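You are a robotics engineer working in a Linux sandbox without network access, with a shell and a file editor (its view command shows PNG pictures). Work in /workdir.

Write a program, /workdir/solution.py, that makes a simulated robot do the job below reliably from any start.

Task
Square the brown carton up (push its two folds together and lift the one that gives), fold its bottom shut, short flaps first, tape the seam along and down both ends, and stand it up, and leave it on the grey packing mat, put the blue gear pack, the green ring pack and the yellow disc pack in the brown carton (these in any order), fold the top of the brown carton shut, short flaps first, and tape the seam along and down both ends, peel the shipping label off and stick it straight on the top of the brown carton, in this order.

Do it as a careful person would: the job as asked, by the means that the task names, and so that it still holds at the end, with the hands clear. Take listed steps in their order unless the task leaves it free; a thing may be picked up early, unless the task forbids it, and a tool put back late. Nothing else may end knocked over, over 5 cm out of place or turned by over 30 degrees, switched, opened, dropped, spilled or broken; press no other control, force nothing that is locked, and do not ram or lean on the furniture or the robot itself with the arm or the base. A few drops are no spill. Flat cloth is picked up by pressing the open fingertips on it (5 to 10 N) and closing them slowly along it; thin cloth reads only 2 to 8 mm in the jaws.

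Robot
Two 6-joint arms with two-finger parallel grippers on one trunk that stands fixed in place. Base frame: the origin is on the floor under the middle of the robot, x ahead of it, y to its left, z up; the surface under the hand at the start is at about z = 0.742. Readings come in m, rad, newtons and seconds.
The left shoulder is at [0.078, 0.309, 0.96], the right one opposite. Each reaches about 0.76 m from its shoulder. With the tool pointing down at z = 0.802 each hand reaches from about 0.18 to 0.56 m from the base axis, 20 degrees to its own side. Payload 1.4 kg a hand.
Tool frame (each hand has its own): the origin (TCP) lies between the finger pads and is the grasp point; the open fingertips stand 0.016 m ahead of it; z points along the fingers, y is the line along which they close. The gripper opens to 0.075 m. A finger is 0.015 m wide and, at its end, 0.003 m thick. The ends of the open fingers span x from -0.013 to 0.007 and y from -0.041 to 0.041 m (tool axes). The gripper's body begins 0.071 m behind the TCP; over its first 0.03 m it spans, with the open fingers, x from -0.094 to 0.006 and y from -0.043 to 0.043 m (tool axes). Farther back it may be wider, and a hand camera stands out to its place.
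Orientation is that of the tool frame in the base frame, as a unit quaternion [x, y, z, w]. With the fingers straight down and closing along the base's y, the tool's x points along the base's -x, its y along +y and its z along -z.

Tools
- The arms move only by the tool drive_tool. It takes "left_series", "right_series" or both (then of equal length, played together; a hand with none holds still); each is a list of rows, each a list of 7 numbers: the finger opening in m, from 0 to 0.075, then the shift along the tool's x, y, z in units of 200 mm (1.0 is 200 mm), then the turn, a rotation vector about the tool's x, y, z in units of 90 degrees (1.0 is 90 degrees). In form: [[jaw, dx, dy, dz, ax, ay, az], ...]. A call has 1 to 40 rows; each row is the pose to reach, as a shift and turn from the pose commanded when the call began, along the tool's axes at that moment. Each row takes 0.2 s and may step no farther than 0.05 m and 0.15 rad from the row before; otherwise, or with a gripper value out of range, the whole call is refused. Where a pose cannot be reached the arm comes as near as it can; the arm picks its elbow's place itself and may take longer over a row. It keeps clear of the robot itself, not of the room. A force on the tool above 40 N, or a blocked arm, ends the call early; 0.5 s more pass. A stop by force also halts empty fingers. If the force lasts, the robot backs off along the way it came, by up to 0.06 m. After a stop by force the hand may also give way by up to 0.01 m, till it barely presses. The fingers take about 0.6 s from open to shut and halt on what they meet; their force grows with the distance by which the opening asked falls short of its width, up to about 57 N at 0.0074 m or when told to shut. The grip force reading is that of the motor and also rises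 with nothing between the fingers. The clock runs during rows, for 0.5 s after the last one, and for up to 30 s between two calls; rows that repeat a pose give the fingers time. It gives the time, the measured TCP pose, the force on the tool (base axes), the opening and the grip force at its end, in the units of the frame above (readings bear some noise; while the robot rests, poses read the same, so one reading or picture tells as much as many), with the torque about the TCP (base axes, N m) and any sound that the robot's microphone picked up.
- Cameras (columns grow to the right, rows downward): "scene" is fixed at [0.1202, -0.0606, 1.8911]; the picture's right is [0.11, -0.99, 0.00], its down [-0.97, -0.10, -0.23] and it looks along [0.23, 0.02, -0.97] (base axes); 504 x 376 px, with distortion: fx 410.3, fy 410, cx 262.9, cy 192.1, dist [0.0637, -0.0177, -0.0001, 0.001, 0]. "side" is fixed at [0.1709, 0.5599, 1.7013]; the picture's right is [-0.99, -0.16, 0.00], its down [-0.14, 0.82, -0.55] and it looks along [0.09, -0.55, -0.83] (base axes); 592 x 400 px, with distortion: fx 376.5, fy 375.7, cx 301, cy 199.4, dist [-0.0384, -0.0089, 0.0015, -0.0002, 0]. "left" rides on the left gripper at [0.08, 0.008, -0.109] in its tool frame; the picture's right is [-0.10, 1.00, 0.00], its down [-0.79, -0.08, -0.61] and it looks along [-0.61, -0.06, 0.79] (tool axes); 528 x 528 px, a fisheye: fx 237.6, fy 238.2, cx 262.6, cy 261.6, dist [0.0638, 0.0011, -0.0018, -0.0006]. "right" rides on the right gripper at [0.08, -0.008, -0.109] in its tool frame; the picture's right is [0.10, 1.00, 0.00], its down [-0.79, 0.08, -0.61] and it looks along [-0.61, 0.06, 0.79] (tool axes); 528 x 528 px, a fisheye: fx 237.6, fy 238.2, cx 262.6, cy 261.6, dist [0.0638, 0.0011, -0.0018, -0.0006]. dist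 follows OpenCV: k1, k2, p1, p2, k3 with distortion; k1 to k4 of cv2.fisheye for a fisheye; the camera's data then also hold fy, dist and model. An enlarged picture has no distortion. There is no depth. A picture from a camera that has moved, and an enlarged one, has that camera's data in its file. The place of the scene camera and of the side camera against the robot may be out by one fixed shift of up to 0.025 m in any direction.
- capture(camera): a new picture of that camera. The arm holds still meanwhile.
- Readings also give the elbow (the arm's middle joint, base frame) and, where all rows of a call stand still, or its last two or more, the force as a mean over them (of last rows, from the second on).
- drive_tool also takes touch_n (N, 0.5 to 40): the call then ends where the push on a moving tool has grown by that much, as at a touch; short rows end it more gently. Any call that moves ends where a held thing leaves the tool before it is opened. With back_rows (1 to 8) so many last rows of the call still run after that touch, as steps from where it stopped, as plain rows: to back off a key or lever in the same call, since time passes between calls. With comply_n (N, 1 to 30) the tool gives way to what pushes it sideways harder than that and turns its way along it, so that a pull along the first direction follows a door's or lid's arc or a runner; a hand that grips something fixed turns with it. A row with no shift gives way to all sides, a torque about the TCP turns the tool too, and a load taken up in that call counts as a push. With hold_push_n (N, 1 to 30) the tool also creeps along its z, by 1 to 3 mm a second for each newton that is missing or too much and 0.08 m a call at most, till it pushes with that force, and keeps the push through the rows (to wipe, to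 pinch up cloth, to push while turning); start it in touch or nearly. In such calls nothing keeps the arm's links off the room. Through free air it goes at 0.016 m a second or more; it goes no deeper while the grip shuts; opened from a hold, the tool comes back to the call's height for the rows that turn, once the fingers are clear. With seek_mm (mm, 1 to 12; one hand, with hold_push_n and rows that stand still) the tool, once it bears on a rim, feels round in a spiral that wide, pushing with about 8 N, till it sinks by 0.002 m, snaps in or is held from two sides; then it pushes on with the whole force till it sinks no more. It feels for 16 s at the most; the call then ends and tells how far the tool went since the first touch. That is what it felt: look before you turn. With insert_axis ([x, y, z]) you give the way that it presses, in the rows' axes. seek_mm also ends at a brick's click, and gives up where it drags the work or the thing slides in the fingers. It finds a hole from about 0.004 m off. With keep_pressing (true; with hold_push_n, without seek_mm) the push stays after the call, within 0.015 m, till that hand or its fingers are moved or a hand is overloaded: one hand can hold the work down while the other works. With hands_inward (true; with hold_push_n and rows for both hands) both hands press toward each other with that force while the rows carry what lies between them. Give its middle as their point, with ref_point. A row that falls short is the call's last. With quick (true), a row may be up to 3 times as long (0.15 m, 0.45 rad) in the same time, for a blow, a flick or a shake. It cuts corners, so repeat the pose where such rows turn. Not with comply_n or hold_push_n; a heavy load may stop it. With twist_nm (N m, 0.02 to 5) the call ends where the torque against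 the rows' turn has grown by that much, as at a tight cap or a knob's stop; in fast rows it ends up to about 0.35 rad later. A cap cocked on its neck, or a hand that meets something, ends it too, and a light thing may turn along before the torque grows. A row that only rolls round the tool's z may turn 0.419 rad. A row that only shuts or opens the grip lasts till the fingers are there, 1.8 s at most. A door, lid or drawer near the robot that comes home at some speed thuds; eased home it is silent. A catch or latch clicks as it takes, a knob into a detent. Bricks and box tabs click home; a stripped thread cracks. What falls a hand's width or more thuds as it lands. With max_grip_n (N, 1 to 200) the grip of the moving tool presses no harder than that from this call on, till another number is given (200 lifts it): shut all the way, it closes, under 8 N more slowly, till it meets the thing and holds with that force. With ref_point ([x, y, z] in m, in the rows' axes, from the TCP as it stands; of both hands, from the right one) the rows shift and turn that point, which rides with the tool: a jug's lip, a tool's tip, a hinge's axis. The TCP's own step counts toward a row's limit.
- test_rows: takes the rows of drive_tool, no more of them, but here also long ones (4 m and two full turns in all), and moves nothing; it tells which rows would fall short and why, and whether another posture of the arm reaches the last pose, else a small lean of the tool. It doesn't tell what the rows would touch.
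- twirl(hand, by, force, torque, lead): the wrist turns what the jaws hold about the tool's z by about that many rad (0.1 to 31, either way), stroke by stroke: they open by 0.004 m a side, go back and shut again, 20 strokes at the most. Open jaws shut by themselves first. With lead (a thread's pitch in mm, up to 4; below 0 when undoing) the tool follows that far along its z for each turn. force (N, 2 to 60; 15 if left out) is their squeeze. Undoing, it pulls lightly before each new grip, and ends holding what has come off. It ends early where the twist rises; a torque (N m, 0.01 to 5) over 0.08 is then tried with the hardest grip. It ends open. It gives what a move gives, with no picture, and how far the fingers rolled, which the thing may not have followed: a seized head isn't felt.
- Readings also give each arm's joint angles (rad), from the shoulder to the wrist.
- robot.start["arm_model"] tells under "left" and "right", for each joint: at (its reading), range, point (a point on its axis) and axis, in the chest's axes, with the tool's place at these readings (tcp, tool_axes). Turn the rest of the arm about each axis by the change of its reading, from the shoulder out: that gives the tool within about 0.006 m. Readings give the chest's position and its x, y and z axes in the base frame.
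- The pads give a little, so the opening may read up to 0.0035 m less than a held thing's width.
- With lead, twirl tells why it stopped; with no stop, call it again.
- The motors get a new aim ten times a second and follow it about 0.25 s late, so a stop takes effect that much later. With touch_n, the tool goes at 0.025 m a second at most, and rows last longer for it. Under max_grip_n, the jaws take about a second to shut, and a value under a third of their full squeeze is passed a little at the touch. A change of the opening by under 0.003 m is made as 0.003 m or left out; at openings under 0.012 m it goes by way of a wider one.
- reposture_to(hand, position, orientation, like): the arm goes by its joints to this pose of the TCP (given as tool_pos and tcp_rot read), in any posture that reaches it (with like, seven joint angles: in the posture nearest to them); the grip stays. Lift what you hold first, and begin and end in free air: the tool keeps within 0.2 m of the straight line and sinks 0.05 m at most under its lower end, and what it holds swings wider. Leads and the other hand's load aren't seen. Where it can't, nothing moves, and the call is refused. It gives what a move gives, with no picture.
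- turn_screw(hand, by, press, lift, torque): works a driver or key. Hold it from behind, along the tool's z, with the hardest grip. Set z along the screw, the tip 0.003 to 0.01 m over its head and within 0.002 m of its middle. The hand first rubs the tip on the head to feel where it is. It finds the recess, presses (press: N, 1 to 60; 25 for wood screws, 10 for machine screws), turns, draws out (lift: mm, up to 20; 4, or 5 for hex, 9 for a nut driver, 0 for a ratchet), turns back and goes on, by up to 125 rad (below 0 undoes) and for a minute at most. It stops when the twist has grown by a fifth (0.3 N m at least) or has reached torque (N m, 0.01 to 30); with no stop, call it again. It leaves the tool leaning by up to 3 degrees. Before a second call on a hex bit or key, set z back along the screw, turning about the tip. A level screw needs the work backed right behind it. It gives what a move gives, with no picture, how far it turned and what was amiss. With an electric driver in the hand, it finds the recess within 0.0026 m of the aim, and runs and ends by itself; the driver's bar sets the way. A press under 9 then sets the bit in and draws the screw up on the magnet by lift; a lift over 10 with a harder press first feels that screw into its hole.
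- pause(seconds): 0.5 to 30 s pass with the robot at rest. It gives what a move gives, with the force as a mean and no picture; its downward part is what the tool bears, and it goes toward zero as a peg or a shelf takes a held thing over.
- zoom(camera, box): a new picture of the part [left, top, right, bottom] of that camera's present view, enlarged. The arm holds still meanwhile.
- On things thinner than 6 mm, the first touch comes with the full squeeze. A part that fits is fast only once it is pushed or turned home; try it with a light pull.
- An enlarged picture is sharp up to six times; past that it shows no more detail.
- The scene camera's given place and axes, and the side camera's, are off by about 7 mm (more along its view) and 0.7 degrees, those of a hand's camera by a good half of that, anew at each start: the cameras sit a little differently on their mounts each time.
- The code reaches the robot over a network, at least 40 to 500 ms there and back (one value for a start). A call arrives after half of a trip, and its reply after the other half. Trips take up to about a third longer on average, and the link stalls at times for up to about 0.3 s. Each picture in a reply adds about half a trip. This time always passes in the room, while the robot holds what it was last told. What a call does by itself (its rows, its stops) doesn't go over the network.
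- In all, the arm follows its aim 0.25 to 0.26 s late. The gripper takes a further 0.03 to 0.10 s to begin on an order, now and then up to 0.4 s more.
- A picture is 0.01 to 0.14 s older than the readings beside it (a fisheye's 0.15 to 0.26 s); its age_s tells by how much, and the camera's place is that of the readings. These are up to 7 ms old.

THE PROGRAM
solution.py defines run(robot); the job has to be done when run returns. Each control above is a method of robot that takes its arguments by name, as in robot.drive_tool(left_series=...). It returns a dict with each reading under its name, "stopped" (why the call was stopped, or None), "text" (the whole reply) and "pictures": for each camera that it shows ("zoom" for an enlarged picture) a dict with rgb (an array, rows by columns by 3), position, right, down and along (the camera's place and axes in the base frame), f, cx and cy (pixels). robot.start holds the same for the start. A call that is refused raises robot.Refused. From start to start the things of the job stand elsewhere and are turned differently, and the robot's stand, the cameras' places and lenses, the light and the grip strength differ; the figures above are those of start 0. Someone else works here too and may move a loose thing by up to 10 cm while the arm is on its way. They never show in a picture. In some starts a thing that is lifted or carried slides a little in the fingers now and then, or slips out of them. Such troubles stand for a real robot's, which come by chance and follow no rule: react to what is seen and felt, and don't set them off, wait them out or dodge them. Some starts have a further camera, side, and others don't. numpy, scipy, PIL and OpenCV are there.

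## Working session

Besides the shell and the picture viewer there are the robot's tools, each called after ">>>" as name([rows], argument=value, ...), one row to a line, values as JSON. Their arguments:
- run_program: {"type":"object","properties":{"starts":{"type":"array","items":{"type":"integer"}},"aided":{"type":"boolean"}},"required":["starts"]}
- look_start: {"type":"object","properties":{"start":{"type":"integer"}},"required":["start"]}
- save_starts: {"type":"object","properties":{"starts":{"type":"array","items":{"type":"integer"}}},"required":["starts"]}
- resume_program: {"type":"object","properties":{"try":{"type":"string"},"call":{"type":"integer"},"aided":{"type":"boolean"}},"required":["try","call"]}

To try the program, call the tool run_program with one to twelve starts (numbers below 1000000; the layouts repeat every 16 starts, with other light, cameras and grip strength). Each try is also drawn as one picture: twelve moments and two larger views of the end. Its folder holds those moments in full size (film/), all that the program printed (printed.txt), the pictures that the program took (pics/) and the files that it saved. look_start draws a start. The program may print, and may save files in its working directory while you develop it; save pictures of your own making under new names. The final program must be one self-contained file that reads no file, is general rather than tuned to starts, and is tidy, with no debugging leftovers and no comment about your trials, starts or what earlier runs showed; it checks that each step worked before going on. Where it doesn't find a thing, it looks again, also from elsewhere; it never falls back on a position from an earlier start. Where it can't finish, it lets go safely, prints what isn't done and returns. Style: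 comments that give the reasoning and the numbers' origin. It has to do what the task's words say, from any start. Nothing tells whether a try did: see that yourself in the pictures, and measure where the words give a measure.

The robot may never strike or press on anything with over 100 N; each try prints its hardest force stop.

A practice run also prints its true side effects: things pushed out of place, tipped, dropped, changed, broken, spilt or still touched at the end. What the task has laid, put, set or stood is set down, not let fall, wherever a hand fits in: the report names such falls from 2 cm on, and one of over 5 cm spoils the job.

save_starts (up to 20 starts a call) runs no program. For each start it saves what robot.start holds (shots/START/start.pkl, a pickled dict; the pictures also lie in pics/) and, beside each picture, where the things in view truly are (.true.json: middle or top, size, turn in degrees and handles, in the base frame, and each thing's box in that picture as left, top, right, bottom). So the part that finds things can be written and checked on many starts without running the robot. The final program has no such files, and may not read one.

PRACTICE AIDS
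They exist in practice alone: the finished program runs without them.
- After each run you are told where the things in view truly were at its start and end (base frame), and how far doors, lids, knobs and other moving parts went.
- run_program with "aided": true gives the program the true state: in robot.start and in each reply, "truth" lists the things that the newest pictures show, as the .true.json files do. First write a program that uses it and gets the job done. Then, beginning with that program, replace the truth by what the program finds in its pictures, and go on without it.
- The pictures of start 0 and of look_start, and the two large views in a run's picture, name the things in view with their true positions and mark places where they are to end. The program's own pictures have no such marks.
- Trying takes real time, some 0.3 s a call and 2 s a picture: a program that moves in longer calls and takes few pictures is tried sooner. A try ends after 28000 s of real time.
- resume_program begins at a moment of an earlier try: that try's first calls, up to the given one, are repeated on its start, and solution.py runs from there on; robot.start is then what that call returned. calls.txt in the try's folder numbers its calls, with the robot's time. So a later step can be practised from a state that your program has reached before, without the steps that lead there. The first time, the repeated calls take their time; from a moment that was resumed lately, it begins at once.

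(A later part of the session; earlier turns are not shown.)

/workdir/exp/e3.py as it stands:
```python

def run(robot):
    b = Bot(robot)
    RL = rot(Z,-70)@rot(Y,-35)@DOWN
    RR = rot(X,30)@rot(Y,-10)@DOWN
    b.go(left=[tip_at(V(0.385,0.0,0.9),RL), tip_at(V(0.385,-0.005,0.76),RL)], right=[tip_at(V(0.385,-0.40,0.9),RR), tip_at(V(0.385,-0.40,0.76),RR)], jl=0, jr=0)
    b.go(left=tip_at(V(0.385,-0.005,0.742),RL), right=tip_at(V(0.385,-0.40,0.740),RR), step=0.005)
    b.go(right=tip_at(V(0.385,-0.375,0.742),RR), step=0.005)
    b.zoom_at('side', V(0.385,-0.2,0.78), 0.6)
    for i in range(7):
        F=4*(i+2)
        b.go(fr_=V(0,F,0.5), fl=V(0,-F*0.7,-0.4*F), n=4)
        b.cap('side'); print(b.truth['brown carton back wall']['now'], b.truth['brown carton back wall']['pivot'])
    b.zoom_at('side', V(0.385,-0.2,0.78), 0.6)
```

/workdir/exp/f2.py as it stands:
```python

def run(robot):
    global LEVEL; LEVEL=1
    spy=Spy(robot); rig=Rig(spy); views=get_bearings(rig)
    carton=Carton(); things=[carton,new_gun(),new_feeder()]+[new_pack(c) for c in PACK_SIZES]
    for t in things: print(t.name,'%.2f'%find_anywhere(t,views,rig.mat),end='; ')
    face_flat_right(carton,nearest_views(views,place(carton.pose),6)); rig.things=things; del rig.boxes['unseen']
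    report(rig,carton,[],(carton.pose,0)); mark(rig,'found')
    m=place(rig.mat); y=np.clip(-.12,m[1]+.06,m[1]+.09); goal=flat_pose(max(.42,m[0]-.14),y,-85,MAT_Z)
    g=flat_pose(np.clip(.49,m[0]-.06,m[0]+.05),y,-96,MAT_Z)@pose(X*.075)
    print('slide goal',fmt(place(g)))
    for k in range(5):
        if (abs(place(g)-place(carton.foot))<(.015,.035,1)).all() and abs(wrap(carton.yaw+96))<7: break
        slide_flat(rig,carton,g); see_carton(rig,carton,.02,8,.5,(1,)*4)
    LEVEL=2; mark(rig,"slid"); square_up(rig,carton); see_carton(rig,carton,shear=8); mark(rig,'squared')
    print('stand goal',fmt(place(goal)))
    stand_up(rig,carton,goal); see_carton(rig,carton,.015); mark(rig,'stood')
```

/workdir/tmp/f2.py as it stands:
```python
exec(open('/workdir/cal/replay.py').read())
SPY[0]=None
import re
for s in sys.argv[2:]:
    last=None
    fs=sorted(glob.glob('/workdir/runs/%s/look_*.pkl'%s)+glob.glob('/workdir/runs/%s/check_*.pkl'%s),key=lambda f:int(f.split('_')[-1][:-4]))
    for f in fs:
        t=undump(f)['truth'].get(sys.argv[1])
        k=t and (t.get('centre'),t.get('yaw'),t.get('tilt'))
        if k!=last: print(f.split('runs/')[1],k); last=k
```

```bash
cd /workdir; echo 82; sed -n '/== make room/,$p' runs/107_start82/log.txt | grep -v "plan \|err \|fits" | cut -c1-260 | head -40; echo 88; sed -n '/== make room/,$p' runs/107_start88/log.txt | cut -c1-330 | head -30
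```

```text
82
== make room at call 50, t 102, real 161
    check 52 0.90 0.84 [-0 -1 -0]
    check 58 0.78 0.78 [-1 -3 0]
   lag [-14 1 -0][14 -2 2][6 -3 -0] [3 -0 0][-2 6 -3][2 -4 -1]
   lag [2 -0 0][12 -2 1][5 -3 -1] [2 -0 0][-4 5 -2][-3 1 2]
  saw 68 carton 0.94 [417 -345 821] yaw -96.8 [2 -1 1 -1 -1 0 0 0 -0] moved [4 3 1] [0.2 0.1 -0.8]
== slide the flat carton into reach at call 68, t 148, real 228
    check 71 0.96 0.94 [-0 -3 0]
    check 72 0.97 0.97 [1 0 -0]
   >> 75 ['stopped in row 2 (left hand): the force on the tool passed its limit at 40 N (the readings are from after the stop); the commanded pose is now the mea']
Trouble with the step 'square the carton up': a move was cut short (stopped in row 2 (left hand): the force on the tool passed its limit at 40 N (the readings are from after the stop); the commanded pose is now the measured one).
  saw 87 carton 0.96 [417 -345 820] yaw -96.8 [3 -0 1 -0 -1 -0 0 -2 -2] moved [-0 -0 -1] [0.1 -0.1 0.0]
    check 90 0.93 0.93 [-0 -3 0]
    check 91 0.97 0.96 [-0 1 -0]
  saw 109 carton 0.94 [441 -334 822] yaw -90.4 [2 1 1 -0 -1 1 0 -0 -0] moved [16 -55 1] [0.2 0.1 6.3]
    check 111 0.95 0.95 [-0 1 -0]
    check 117 0.79 0.79 [0 1 1]
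   lag [-6 1 -0][7 3 1][-3 8 2] [4 -0 0][-3 7 -3][4 -5 -1]
   lag [-6 1 -0][13 2 2][7 -2 0] [0 -0 0][-4 6 -0][-4 1 1]
  saw 130 carton 0.95 [417 -349 821] yaw -94.7 [2 -1 1 -2 -1 2 0 0 -0] moved [4 0 1] [-0.1 -0.1 1.3]
Trouble with the step 'square the carton up': the right hand has no room to lift the fold.
  saw 139 carton 0.96 [418 -349 821] yaw -94.9 [2 -0 1 -1 -1 1 0 -0 -0] moved [1 -0 -0] [-0.0 0.1 -0.2]
Trouble with the step 'square the carton up': the right hand has no room to lift the fold.
  saw 147 carton 0.97 [417 -351 822] yaw -94.7 [2 1 1 -1 -2 2 0 -1 0] moved [-1 -2 1] [0.4 -0.1 0.2]
Trouble with the step 'square the carton up': the right hand has no room to lift the fold.
  saw 155 carton 0.92 [417 -351 824] yaw -94.7 [1 1 1 -1 1 1 0 -2 -0] moved [-1 -1 2] [0.2 -0.1 0.0]
Trouble with the step 'square the carton up': the right hand has no room to lift the fold.
  saw 163 carton 0.96 [417 -351 823] yaw -94.9 [1 0 1 -1 0 1 0 -1 0] moved [1 0 -0] [-0.1 0.1 -0.3]
Trouble with the step 'square the carton up': the right hand has no room to lift the fold.
Not done: square the carton up; stand it on its top; fold the left bottom flap; fold the right bottom flap; fold the back bottom flap; fold the front bottom flap; tape the bottom; lay the gun aside; stand the carton up; put the green pack in; put the blue pack
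END real 632 cpu 41
88
== make room at call 27, t 40, real 72
    check 30 0.85 0.85 [0 -0 -0]
    check 36 0.91 0.91 [0 -0 -1]
   lag [29 -3 0][-29 3 -0][-9 6 4] [2 -0 0][-1 6 -0][-4 -1 1]
   lag [3 -0 0][-32 3 -0][-9 7 3] [2 -0 0][-3 4 -0][-3 -1 1]
  saw 46 carton 0.96 [418 -193 821] yaw -94.4 [2 1 1 -0 -0 0 1 -1 -2] moved [-7 2 1] [0.0 0.1 1.6]
      err [-1.0 0.2 0.4] -0.3 bbf=0 fbf=0 lbf=0 rbf=-0 btf=0 ftf=0 ltf=0 rtf=-0 bw=178 lw=2 rw=2
== slide the flat carton into reach at call 46, t 80, real 135
    check 49 0.86 0.86 [-2 -1 0]
    check 50 0.96 0.94 [1 1 0]
   >> 56 ['stopped in row 35 (right hand): the force on the tool passed its limit at 43 N (the readings are from after the stop); the commanded pose is now the m']
Trouble with the step 'square the carton up': a move was cut short (stopped in row 35 (right hand): the force on the tool passed its limit at 43 N (the readings are from after the stop); the commanded pose is now the measured one).
   >> 60 ['left hand out of reach, approached as far as the arm can: row 5 (row 5: the arm would meet the other arm; short by 0.012 m and 0.017 rad)']
   fits [-0.65 -0.65 -0.50 -0.50]
   fits [-0.65 -0.65 -0.50 -0.50 -0.07 -0.07]
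   fits [-0.67 -0.67 -0.13 -0.13]
   fits [-0.67 -0.67 -0.13 -0.13 -0.56 -0.56]
   fits [-0.37 -0.37 -0.26 -0.26]
   fits [-0.37 -0.37 -0.26 -0.26 -0.33 -0.33]
Trouble with the step 'square the carton up': the carton is not to be seen.
   fits [-0.55 -0.55 -0.40 -0.40]
   fits [-0.55 -0.55 -0.40 -0.40 -0.64 -0.64]
   fits [-0.55 -0.55 -0.23 -0.23]
   fits [-0.55 -0.55 -0.23 -0.23 -0.99 -0.99]
   fits [-0.55 -0.55 -0.43 -0.43]
   fits [-0.55 -0.55 -0.43 -0.43 -0.49 -0.49]
Trouble with the step 'square the carton up': the carton is not to be seen.
   fits [-0.59 -0.59 -0.27 -0.27]
   fits [-0.59 -0.59 -0.27 -0.27 -0.06 -0.06]
   fits [-1.36 -1.36 -0.95 -0.95]
```

```bash
cd /workdir && for s in 90 94 95; do echo == $s; grep -m2 -E "found|saw.*feeder" runs/107_start$s/log.txt | cut -c1-200; sed -n '/== tape the top/,$p' runs/107_start$s/log.txt | grep -v "err " | cut -c1-260 | head -22; done; python3 tmp/f2.py 'shipping label' 107_start94 107_start90 | cut -c1-120
```

```text
== 90
   found carton 0.91 gun 0.85 feeder 0.72 green pack 1.00 blue pack 0.96 yellow pack 0.98
  saw 695 feeder 0.55 [718 70 777] yaw -102.7 [] moved [1 -2 -0] [-0.4 -0.1 -0.1]
== tape the top at call 685, t 1433, real 2185
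   white area 0.00
  saw 687 carton 0.80 [437 -165 795] yaw -85.8 [93 90 94 91 96 95 93 91 95] moved [0 0 0] [0.0 0.0 0.0]
   fits [0.46 0.46]
   fits [0.46 0.46 0.27]
   fits [0.53 0.49]
   fits [0.53 0.49 0.55]
  saw 695 feeder 0.55 [718 70 777] yaw -102.7 [] moved [1 -2 -0] [-0.4 -0.1 -0.1]
  saw 698 feeder 0.63 [717 70 777] yaw -103.8 [] moved [-1 -0 0] [-0.0 0.2 -1.1]
   >> 701 ['stopped in row 1 (left hand): the force on the tool passed its limit at 40 N (the readings are from after the stop); the commanded pose is now the mea']
Trouble with the step 'stick the label on': a move was cut short (stopped in row 1 (left hand): the force on the tool passed its limit at 40 N (the readings are from after the stop); the commanded pose is now the measured one).
   white area 0.00
  saw 710 carton 0.80 [437 -165 795] yaw -85.8 [93 90 94 91 96 95 93 91 95] moved [0 0 0] [0.0 0.0 0.0]
   fits [0.26 0.19]
   fits [0.26 0.19 0.46]
   fits [0.37 0.12]
   fits [0.37 0.12 0.30]
   fits [0.39 0.39]
   fits [0.39 0.39 0.39]
Trouble with the step 'stick the label on': the feeder is not to be seen.
   white area 0.00
  saw 736 carton 0.80 [437 -165 795] yaw -85.8 [93 90 94 91 96 95 93 91 95] moved [0 0 0] [0.0 0.0 0.0]
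== 94
   found carton 0.77 gun 0.78 feeder 0.50 green pack 0.86 blue pack 0.85 yellow pack 0.80
  saw 684 feeder 0.65 [585 -8 774] yaw -61.2 [] moved [-6 -9 -3] [0.1 1.1 -1.2]
== tape the top at call 674, t 1532, real 2317
   white area 0.00
  saw 676 carton 0.75 [436 -222 796] yaw -85.1 [92 95 93 91 95 95 95 89 95] moved [0 0 0] [0.0 0.0 0.0]
   fits [0.24 0.48]
   fits [0.24 0.48 0.48]
  saw 684 feeder 0.65 [585 -8 774] yaw -61.2 [] moved [-6 -9 -3] [0.1 1.1 -1.2]
   plan l peel the label -0.53 [-0 -3 64 -170 -1 -0] 1:carton3#57=-9 3:reach
  saw 687 feeder 0.43 [588 -7 775] yaw -61.2 [] moved [3 1 1] [0.1 -0.0 0.0]
   label gap 0.0
== peeled at call 694, t 1580, real 2379
  saw 696 carton 0.85 [436 -221 796] yaw -85.6 [92 95 93 91 95 95 95 89 95] moved [0 1 0] [0.1 0.0 -0.5]
   plan l press the label 0.28 [-70 39 130] 0:arm19#12 1:arm18#13
  saw 721 carton 0.73 [436 -222 796] yaw -85.1 [92 94 93 91 95 95 95 89 95] moved [-1 -1 -0] [-0.1 -0.3 0.5]
   white area 0.00
  saw 723 carton 0.73 [436 -222 796] yaw -85.1 [92 94 93 91 95 95 95 89 95] moved [0 0 0] [0.0 0.0 0.0]
   fits [0.48 0.48]
   fits [0.48 0.48 0.47]
   fits [0.32 0.06]
   fits [0.32 0.06 0.33]
   fits [0.45 0.45]
   fits [0.45 0.45 0.54]
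  saw 737 feeder 0.54 [593 -1 774] yaw 118.5 [] moved [5 6 -1] [1.2 0.0 179.7]
== 95
   found carton 0.76 gun 0.79 feeder 0.63 green pack 0.97 blue pack 0.94 yellow pack 0.75
  saw 621 feeder 0.65 [642 -3 773] yaw -66.1 [] moved [8 -4 -4] [0.3 -0.0 -0.9]
== tape the top at call 611, t 1416, real 2258
   white area 0.00
  saw 613 carton 0.70 [429 -172 796] yaw -84.6 [93 86 96 95 95 95 97 89 119] moved [0 0 0] [0.0 0.0 0.0]
   fits [0.49 0.48]
   fits [0.49 0.48 0.46]
  saw 621 feeder 0.65 [642 -3 773] yaw -66.1 [] moved [8 -4 -4] [0.3 -0.0 -0.9]
   plan l peel the label 0.14 [3 -24 61 254 -1 -0] 0:j6+ 1:carton3#23=2 3:j6+
  saw 624 feeder 0.13 [642 1 774] yaw -66.3 [] moved [-0 4 1] [-0.0 -0.0 -0.2]
Trouble with the step 'stick the label on': the feeder is no longer where it was.
   white area 0.00
  saw 632 carton 0.70 [429 -172 796] yaw -84.6 [93 86 96 95 95 95 97 89 119] moved [0 0 0] [0.0 0.0 0.0]
   fits [0.34 0.47]
   fits [0.34 0.47 0.66]
  saw 634 feeder 0.66 [530 -785 777] yaw -91.4 [] moved [-112 -782 4] [-0.2 -0.3 -25.2]
   plan l peel the label -17.89 [-20 -54 80 1 180 1] 1:reach
  saw 637 feeder 0.00 [530 -785 777] yaw -91.4 [] moved [0 0 0] [0.0 0.0 0.0]
Trouble with the step 'stick the label on': the feeder is no longer where it was.
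   white area 0.00
  saw 645 carton 0.70 [429 -172 796] yaw -84.6 [93 86 96 95 95 95 97 89 119] moved [0 0 0] [0.0 0.0 0.0]
Trouble with the step 'stick the label on': the left camera finds no place to look from.
   white area 0.00
  saw 653 carton 0.70 [429 -172 796] yaw -84.6 [93 86 96 95 95 95 97 89 119] moved [0 0 0] [0.0 0.0 0.0]
107_start94/look_27.pkl ([0.527, -0.027, 0.815], -61.0, 0)
107_start94/look_696.pkl ([0.486, -0.049, 0.741], -58.0, 179)
107_start90/look_28.pkl ([0.655, 0.084, 0.815], -103.0, 0)
107_start90/look_710.pkl ([0.271, 0.471, 0.999], -150.0, 81)
107_start90/look_736.pkl ([0.273, 0.473, 1.002], -149.0, 81)
107_start90/look_761.pkl ([0.272, 0.473, 0.999], -149.0, 81)
107_start90/look_769.pkl ([0.571, 0.046, 0.915], 126.0, 112)
107_start90/look_776.pkl ([0.27, 0.473, 0.999], -149.0, 81)
107_start90/look_790.pkl ([0.605, 0.046, 0.91], 123.0, 116)
```

```bash
cd /workdir && cat tmp/e3.py; python3 tmp/e3.py 107_start94/look_684 107_start94/look_687 107_start95/look_621 107_start95/look_624 107_start90/look_695 107_start90/look_698; sed -n 1,200p prog/p3_vision.py
```

```text
exec(open('/workdir/cal/replay.py').read())
SPY[0]=None
ims=[]
for f in sys.argv[1:]:
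    d=undump('/workdir/runs/'+f+'.pkl'); c=d['thing']
    for v in map(unpack_view,d['views']):
        ims.append(crop(v,place(c.pose)+.04*Z,.42,[(outl(c,v),(0,0,255))],px=330))
sheet(ims,4)
# ---------------------------------------------------------------------------------------------------------
# Pictures, and fitting shapes to them
# ---------------------------------------------------------------------------------------------------------
# Colours are told by the logarithms of red / green and green / blue, less those of the white table. These
# keep their values through shadow, exposure and colour cast. The third range is the logarithm of the brightness
# against the picture's light parts. All were measured in hand pictures.
COLOURS = {"card": ((0.11, 0.34), (0.17, 0.56), (-2.4, 9)),
           "blue": ((-0.9, -0.17), (-0.9, -0.15), (-2.4, 9)),
           "green": ((-1.0, -0.2), (0.05, 0.7), (-2.4, 9)),
           "yellow": ((-0.12, 0.3), (0.62, 2.0), (-2.4, 9)),
           "orange": ((0.32, 0.75), (0.55, 1.4), (-2.4, 9)),
           "red": ((0.55, 1.8), (-0.15, 0.5), (-2.4, 9)),
           "dark": ((-0.2, 0.1), (-0.25, 0.15), (-9, -0.72)),
           "white": ((-0.15, 0.15), (-0.2, 0.2), (-0.5, 9))}
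MAT_TINT = vec(-0.04, -0.05)


class View:
    """A picture of a hand's fisheye camera, and where that camera truly stood."""

    def __init__(self, picture, frame):
        self.lens, self.frame = picture, frame
        self.rgb = cv2.GaussianBlur(picture["rgb"].astype(np.float32), (0, 0), 0.6)
        self.log = np.log(cv2.GaussianBlur(self.rgb, (0, 0), 0.7) + 2)
        self.white, self.masks = np.zeros(2), {}
        rows, columns = np.indices(self.rgb.shape[:2])
        self.shown = (np.hypot(columns - picture["cx"], rows - picture["cy"]) < 1.16 * picture["f"]).astype(np.uint8)
        self.light = np.percentile(self.log[self.shown > 0, 1], 92)

    def project(self, points):
        p = (points - place(self.frame)) @ axes(self.frame)
        off_axis = norm(p[..., :2]) + 1e-12
        angle = np.minimum(np.arctan2(off_axis, p[..., 2]), 1.7)
        radius = angle * np.polyval([*self.lens["dist"][::-1], 1], angle ** 2)
        focal = vec(self.lens["f"], self.lens["fy"])
        return p[..., :2] * (radius / off_axis)[..., None] * focal + (self.lens["cx"], self.lens["cy"])

    @staticmethod
    def sample(image, pixels):
        """The image's values at any array of pixels; zero outside."""
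        flat = pixels.reshape(-1, 2).astype(np.float32)
        grid = np.resize(flat, (len(flat) // 1024 + 1, 1024, 2))
        values = cv2.remap(image, grid, None, cv2.INTER_LINEAR)
        return values.reshape(-1, *image.shape[2:])[:len(flat)].reshape(pixels.shape[:-1] + image.shape[2:])

    def sees(self, points):
        return self.sample(self.shown, self.project(points)) > 0

    def hide(self, spheres):
        """Blanks an arm: its spheres, and the hulls of both fingers and of the gripper's body."""
        distance = norm(spheres[:, :3] - place(self.frame))
        pixels = self.project(spheres[:, :3]).astype(np.int32)
        for first, last in ((0, 28), (28, 56), (56, 71)):
            hull = cv2.convexHull(pixels[first:last])
            if self.lens["f"] * 1.6 > np.ptp(hull, axis=0).max() or distance[first:last].max() < 0.25:
                cv2.fillConvexPoly(self.shown, hull, 0)
        for pixel, radius, away in zip(pixels, spheres[:, 3] + 0.004, distance):
            if away > 0.09:     # nearer ones are the camera and its stalk
                cv2.circle(self.shown, pixel.tolist(), int(self.lens["f"] * radius / away) + 2, 0, -1)

    def hide_box(self, frame, half):
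        """Blanks a box, patch by patch of its top and its +x side, since straight lines are bent in the picture."""
        rim = np.array([(x, 0, 1) for x in np.linspace(-1, 1, 8)] + [(1, 0, -1)])
        pixels = self.project(carry(frame, half * (rim + np.linspace(-Y, Y, 20)[:, None])))
        for i, j in np.ndindex(19, 8):
            patch = pixels[i:i + 2, j:j + 2].reshape(4, 2)
            if norm(patch - (self.lens["cx"], self.lens["cy"])).min() < 1.3 * self.lens["f"]:
                cv2.fillConvexPoly(self.shown, cv2.convexHull(patch.astype(np.int32)), 0)

    def tint(self, log):
        return -np.diff(log, axis=-1) - self.white

    def coloured(self, log, colour, pale=False):
        """Which pixels have the colour. With `pale`, a strong colour may be washed out by its gloss."""
        low, high = np.transpose(COLOURS[colour])
        if pale and colour not in ("card", "dark", "white"):
            low[:2], high[:2] = np.minimum(low, 0.4 * low)[:2], np.maximum(high, 0.4 * high)[:2]
        values = np.concatenate([self.tint(log), log.max(-1, keepdims=True) - self.light], -1)
        # An overexposed channel is in truth brighter than it reads, so a ratio may be larger, too.
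        glare = np.concatenate([log[..., :2] > math.log(246), log[..., :1] > 9], -1) * np.maximum(low, 0) * 0.6
        return ((values > low - glare) & (values < high)).all(-1)

    def shows(self, points, colour):
        """+1 where a point's pixel has the colour, -1 where it hasn't, 0 where the picture can't tell."""
        if colour not in self.masks:
            mask = self.coloured(self.log, colour).astype(np.uint8) * self.shown
            if colour in ("blue", "green", "yellow"):       # the packs' white labels count as part of them
                mask = cv2.morphologyEx(mask, cv2.MORPH_CLOSE, np.ones((3, 3)))
                for contour in cv2.findContours(mask, cv2.RETR_EXTERNAL, cv2.CHAIN_APPROX_SIMPLE)[0]:
                    cv2.fillConvexPoly(mask, cv2.convexHull(contour), 1)
            self.masks[colour] = (2 * mask.astype(np.float32) - 1) * self.shown
        return self.sample(self.masks[colour], self.project(points))

    def edges(self, points, along, outward, reach, accept):
        """Searches across the image of each edge point, `reach` pixels either way, for the nearest strong step
        whose colours inside and outside pass `accept`. Gives pixels, normals, and which were found."""
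        pixels = self.project(points)
        tangent = unit(self.project(points + 0.001 * along) - pixels)
        normal = tangent[:, ::-1] * (-1, 1)
        normal *= np.sign(((self.project(points + 0.001 * outward) - pixels) * normal).sum(1))[:, None]
        offsets = np.arange(-reach - 3, reach + 3.1, 0.5)
        line = pixels[:, None] + offsets[:, None] * normal[:, None]
        rgb = sum(self.sample(self.rgb, line + k * tangent[:, None]) for k in (-1.5, 0, 1.5)) / 3
        log, shown = np.log(rgb + 2), self.sample(self.shown, line) > 0
        size = norm(rgb[:, 4:] - rgb[:, :-4])[:, 3:-3]
        before, here, after = size[:, :-2], size[:, 1:-1], size[:, 2:]
        contrast = here / (norm(rgb[:, 6:-6]) + 20)
        good = (here > before) & (here >= after) & (contrast > 0.04) & shown[:, :-12] & shown[:, 12:]
        good &= accept(log[:, 1:-11], log[:, 11:-1])
        score = good * np.minimum(contrast, 0.15) * np.exp(-(offsets[6:-6] / reach) ** 2)
        pick = np.arange(len(points)), score.argmax(1)
        peak = (before[pick] - after[pick]) / (before[pick] - 2 * here[pick] + after[pick] - 1e-6)
        found = offsets[6:-6][pick[1]] + 0.25 * np.clip(peak, -1, 1)
        return pixels + found[:, None] * normal, normal, good[pick]


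def search(score, mean, cov, counts, rng):
    """Cross-entropy search: draws guesses, keeps the best tenth and draws again round those."""
    best, spread = np.array([mean], float), cov
    for count in counts:
        guesses = best[rng.integers(0, len(best), count)] + rng.multivariate_normal(0 * mean, spread, count)
        guesses = np.vstack([best, guesses])
        doubt = ((guesses - mean) @ np.linalg.inv(cov) * (guesses - mean)).sum(1)
        best = guesses[np.argsort(0.002 * doubt - score(guesses))[:max(count // 25, 4)]]
        spread = 0.25 * spread + 0.3 * np.cov(best.T).reshape(cov.shape) * (len(best) > len(mean))
    return best[0]


def match(view, outline, frames, reach):
    """The edges found near an outline (part, place in it, pixel, normal), and the parts of all that were sought."""
    part, local, along, outward, accept = outline(view, frames)
    points = np.einsum("nij,nj->ni", axes(frames)[part], local) + place(frames)[part]
    along, outward = (np.einsum("nij,nj->ni", axes(frames)[part], d) for d in (along, outward))
    pixels, normal, found = view.edges(points, along, outward, reach, accept)
    return (part[found], local[found], pixels[found], normal[found]), part[view.sees(points)]


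def refine(views, frames, outline, x, mean, cov, reaches):
    """Fits the parameters x of a shape to edges, with shrinking reach (pixels). frames(x) gives the poses of its
    parts; outline(view, frames) its edge points in that view: part, place, direction and outward normal in the
    part's frame, and the test of their colours. Gives x, its covariance, and the share of points that fit."""
    prior = np.linalg.inv(cov)
    for reach in reaches:
        matches, expected = zip(*(match(view, outline, frames(x), reach) for view in views))

        def misses(guess):
            T = frames(guess)
            return np.concatenate([
                ((view.project(np.einsum("nij,nj->ni", axes(T)[part], local) + place(T)[part]) - pixels)
                 * normal).sum(1) for view, (part, local, pixels, normal) in zip(views, matches)])

        J, miss, scale = slope(misses, x), misses(x), max(0.25 * reach, 0.6)
        step = np.zeros(len(x))
        for _ in range(5):
            # Neighbouring points err alike, so each counts as if it were some times less sure.
            weight = 1 / (1 + ((miss + J @ step) / scale) ** 2) ** 2 / (1.5 * scale) ** 2
            information = J.T @ (J * weight[:, None]) + prior
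            step = -np.linalg.solve(information, J.T @ (weight * miss) + prior @ (x - mean))
        x = x + step
    return x, np.linalg.inv(information), (np.abs(misses(x)) < 1.2).sum() / max(sum(map(len, expected)), 30)


def polygon(corners, spacing, closed=True):
    """Points along a line of corners, with its direction there."""
    corners = np.array(corners, float)
    points, along = [], []
    for a, b in zip(corners, np.roll(corners, -1, 0)[:len(corners) - (not closed)]):
        count = max(int(norm(b - a) / spacing), 2)
        points += list(np.linspace(a, b, count + 2)[1:-1])
        along += [unit(b - a)] * count
    return np.array(points), np.array(along)


# ---------------------------------------------------------------------------------------------------------
# Calibration by the mat's outline and by the fingers' own outline
# ---------------------------------------------------------------------------------------------------------
MAT_Z, TABLE_Z = 0.742, 0.740
MAT_HALF = vec(0.16, 0.215, 0.001)      # measured in pictures
MAT_POINTS, MAT_ALONG = polygon([MAT_HALF * (i, j, 0) for i, j in ((1, 1), (-1, 1), (-1, -1), (1, -1))], 0.008)
MAT_OUTWARD = np.cross(MAT_ALONG, Z)
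# What the arm's model leaves unexplained in one picture (m, rad).
PICTURE_SD = np.r_[np.full(3, 0.0007), np.radians([0.15] * 3)]


def mat_to_table(inside, outside):
    """The table is about e^0.65 times as bright as the mat, alike in all three colours."""
    step = outside - inside
    return (step.min(-1) > 0.3) & (step.max(-1) < 1.0) & (np.ptp(step, axis=-1) < 0.22)


def mat_likeness(view, mats, width):
    """For a stack of mat poses: the share of the outline that has mat just inside and table just outside."""
    inside, outside = (view.project(carry(mats, MAT_POINTS[::3] + MAT_OUTWARD[::3] * w)) for w in (-width, width))
    shown = view.sample(view.shown, inside) * view.sample(view.shown, outside)
    return (mat_to_table(view.sample(view.log, inside), view.sample(view.log, outside)) * shown).mean(-1)


def fit_mat(view, mat, cov):
    """The twist by which the camera stood off view.frame, given its covariance; and how well the mat fits."""
    def seen_as(twist):
```

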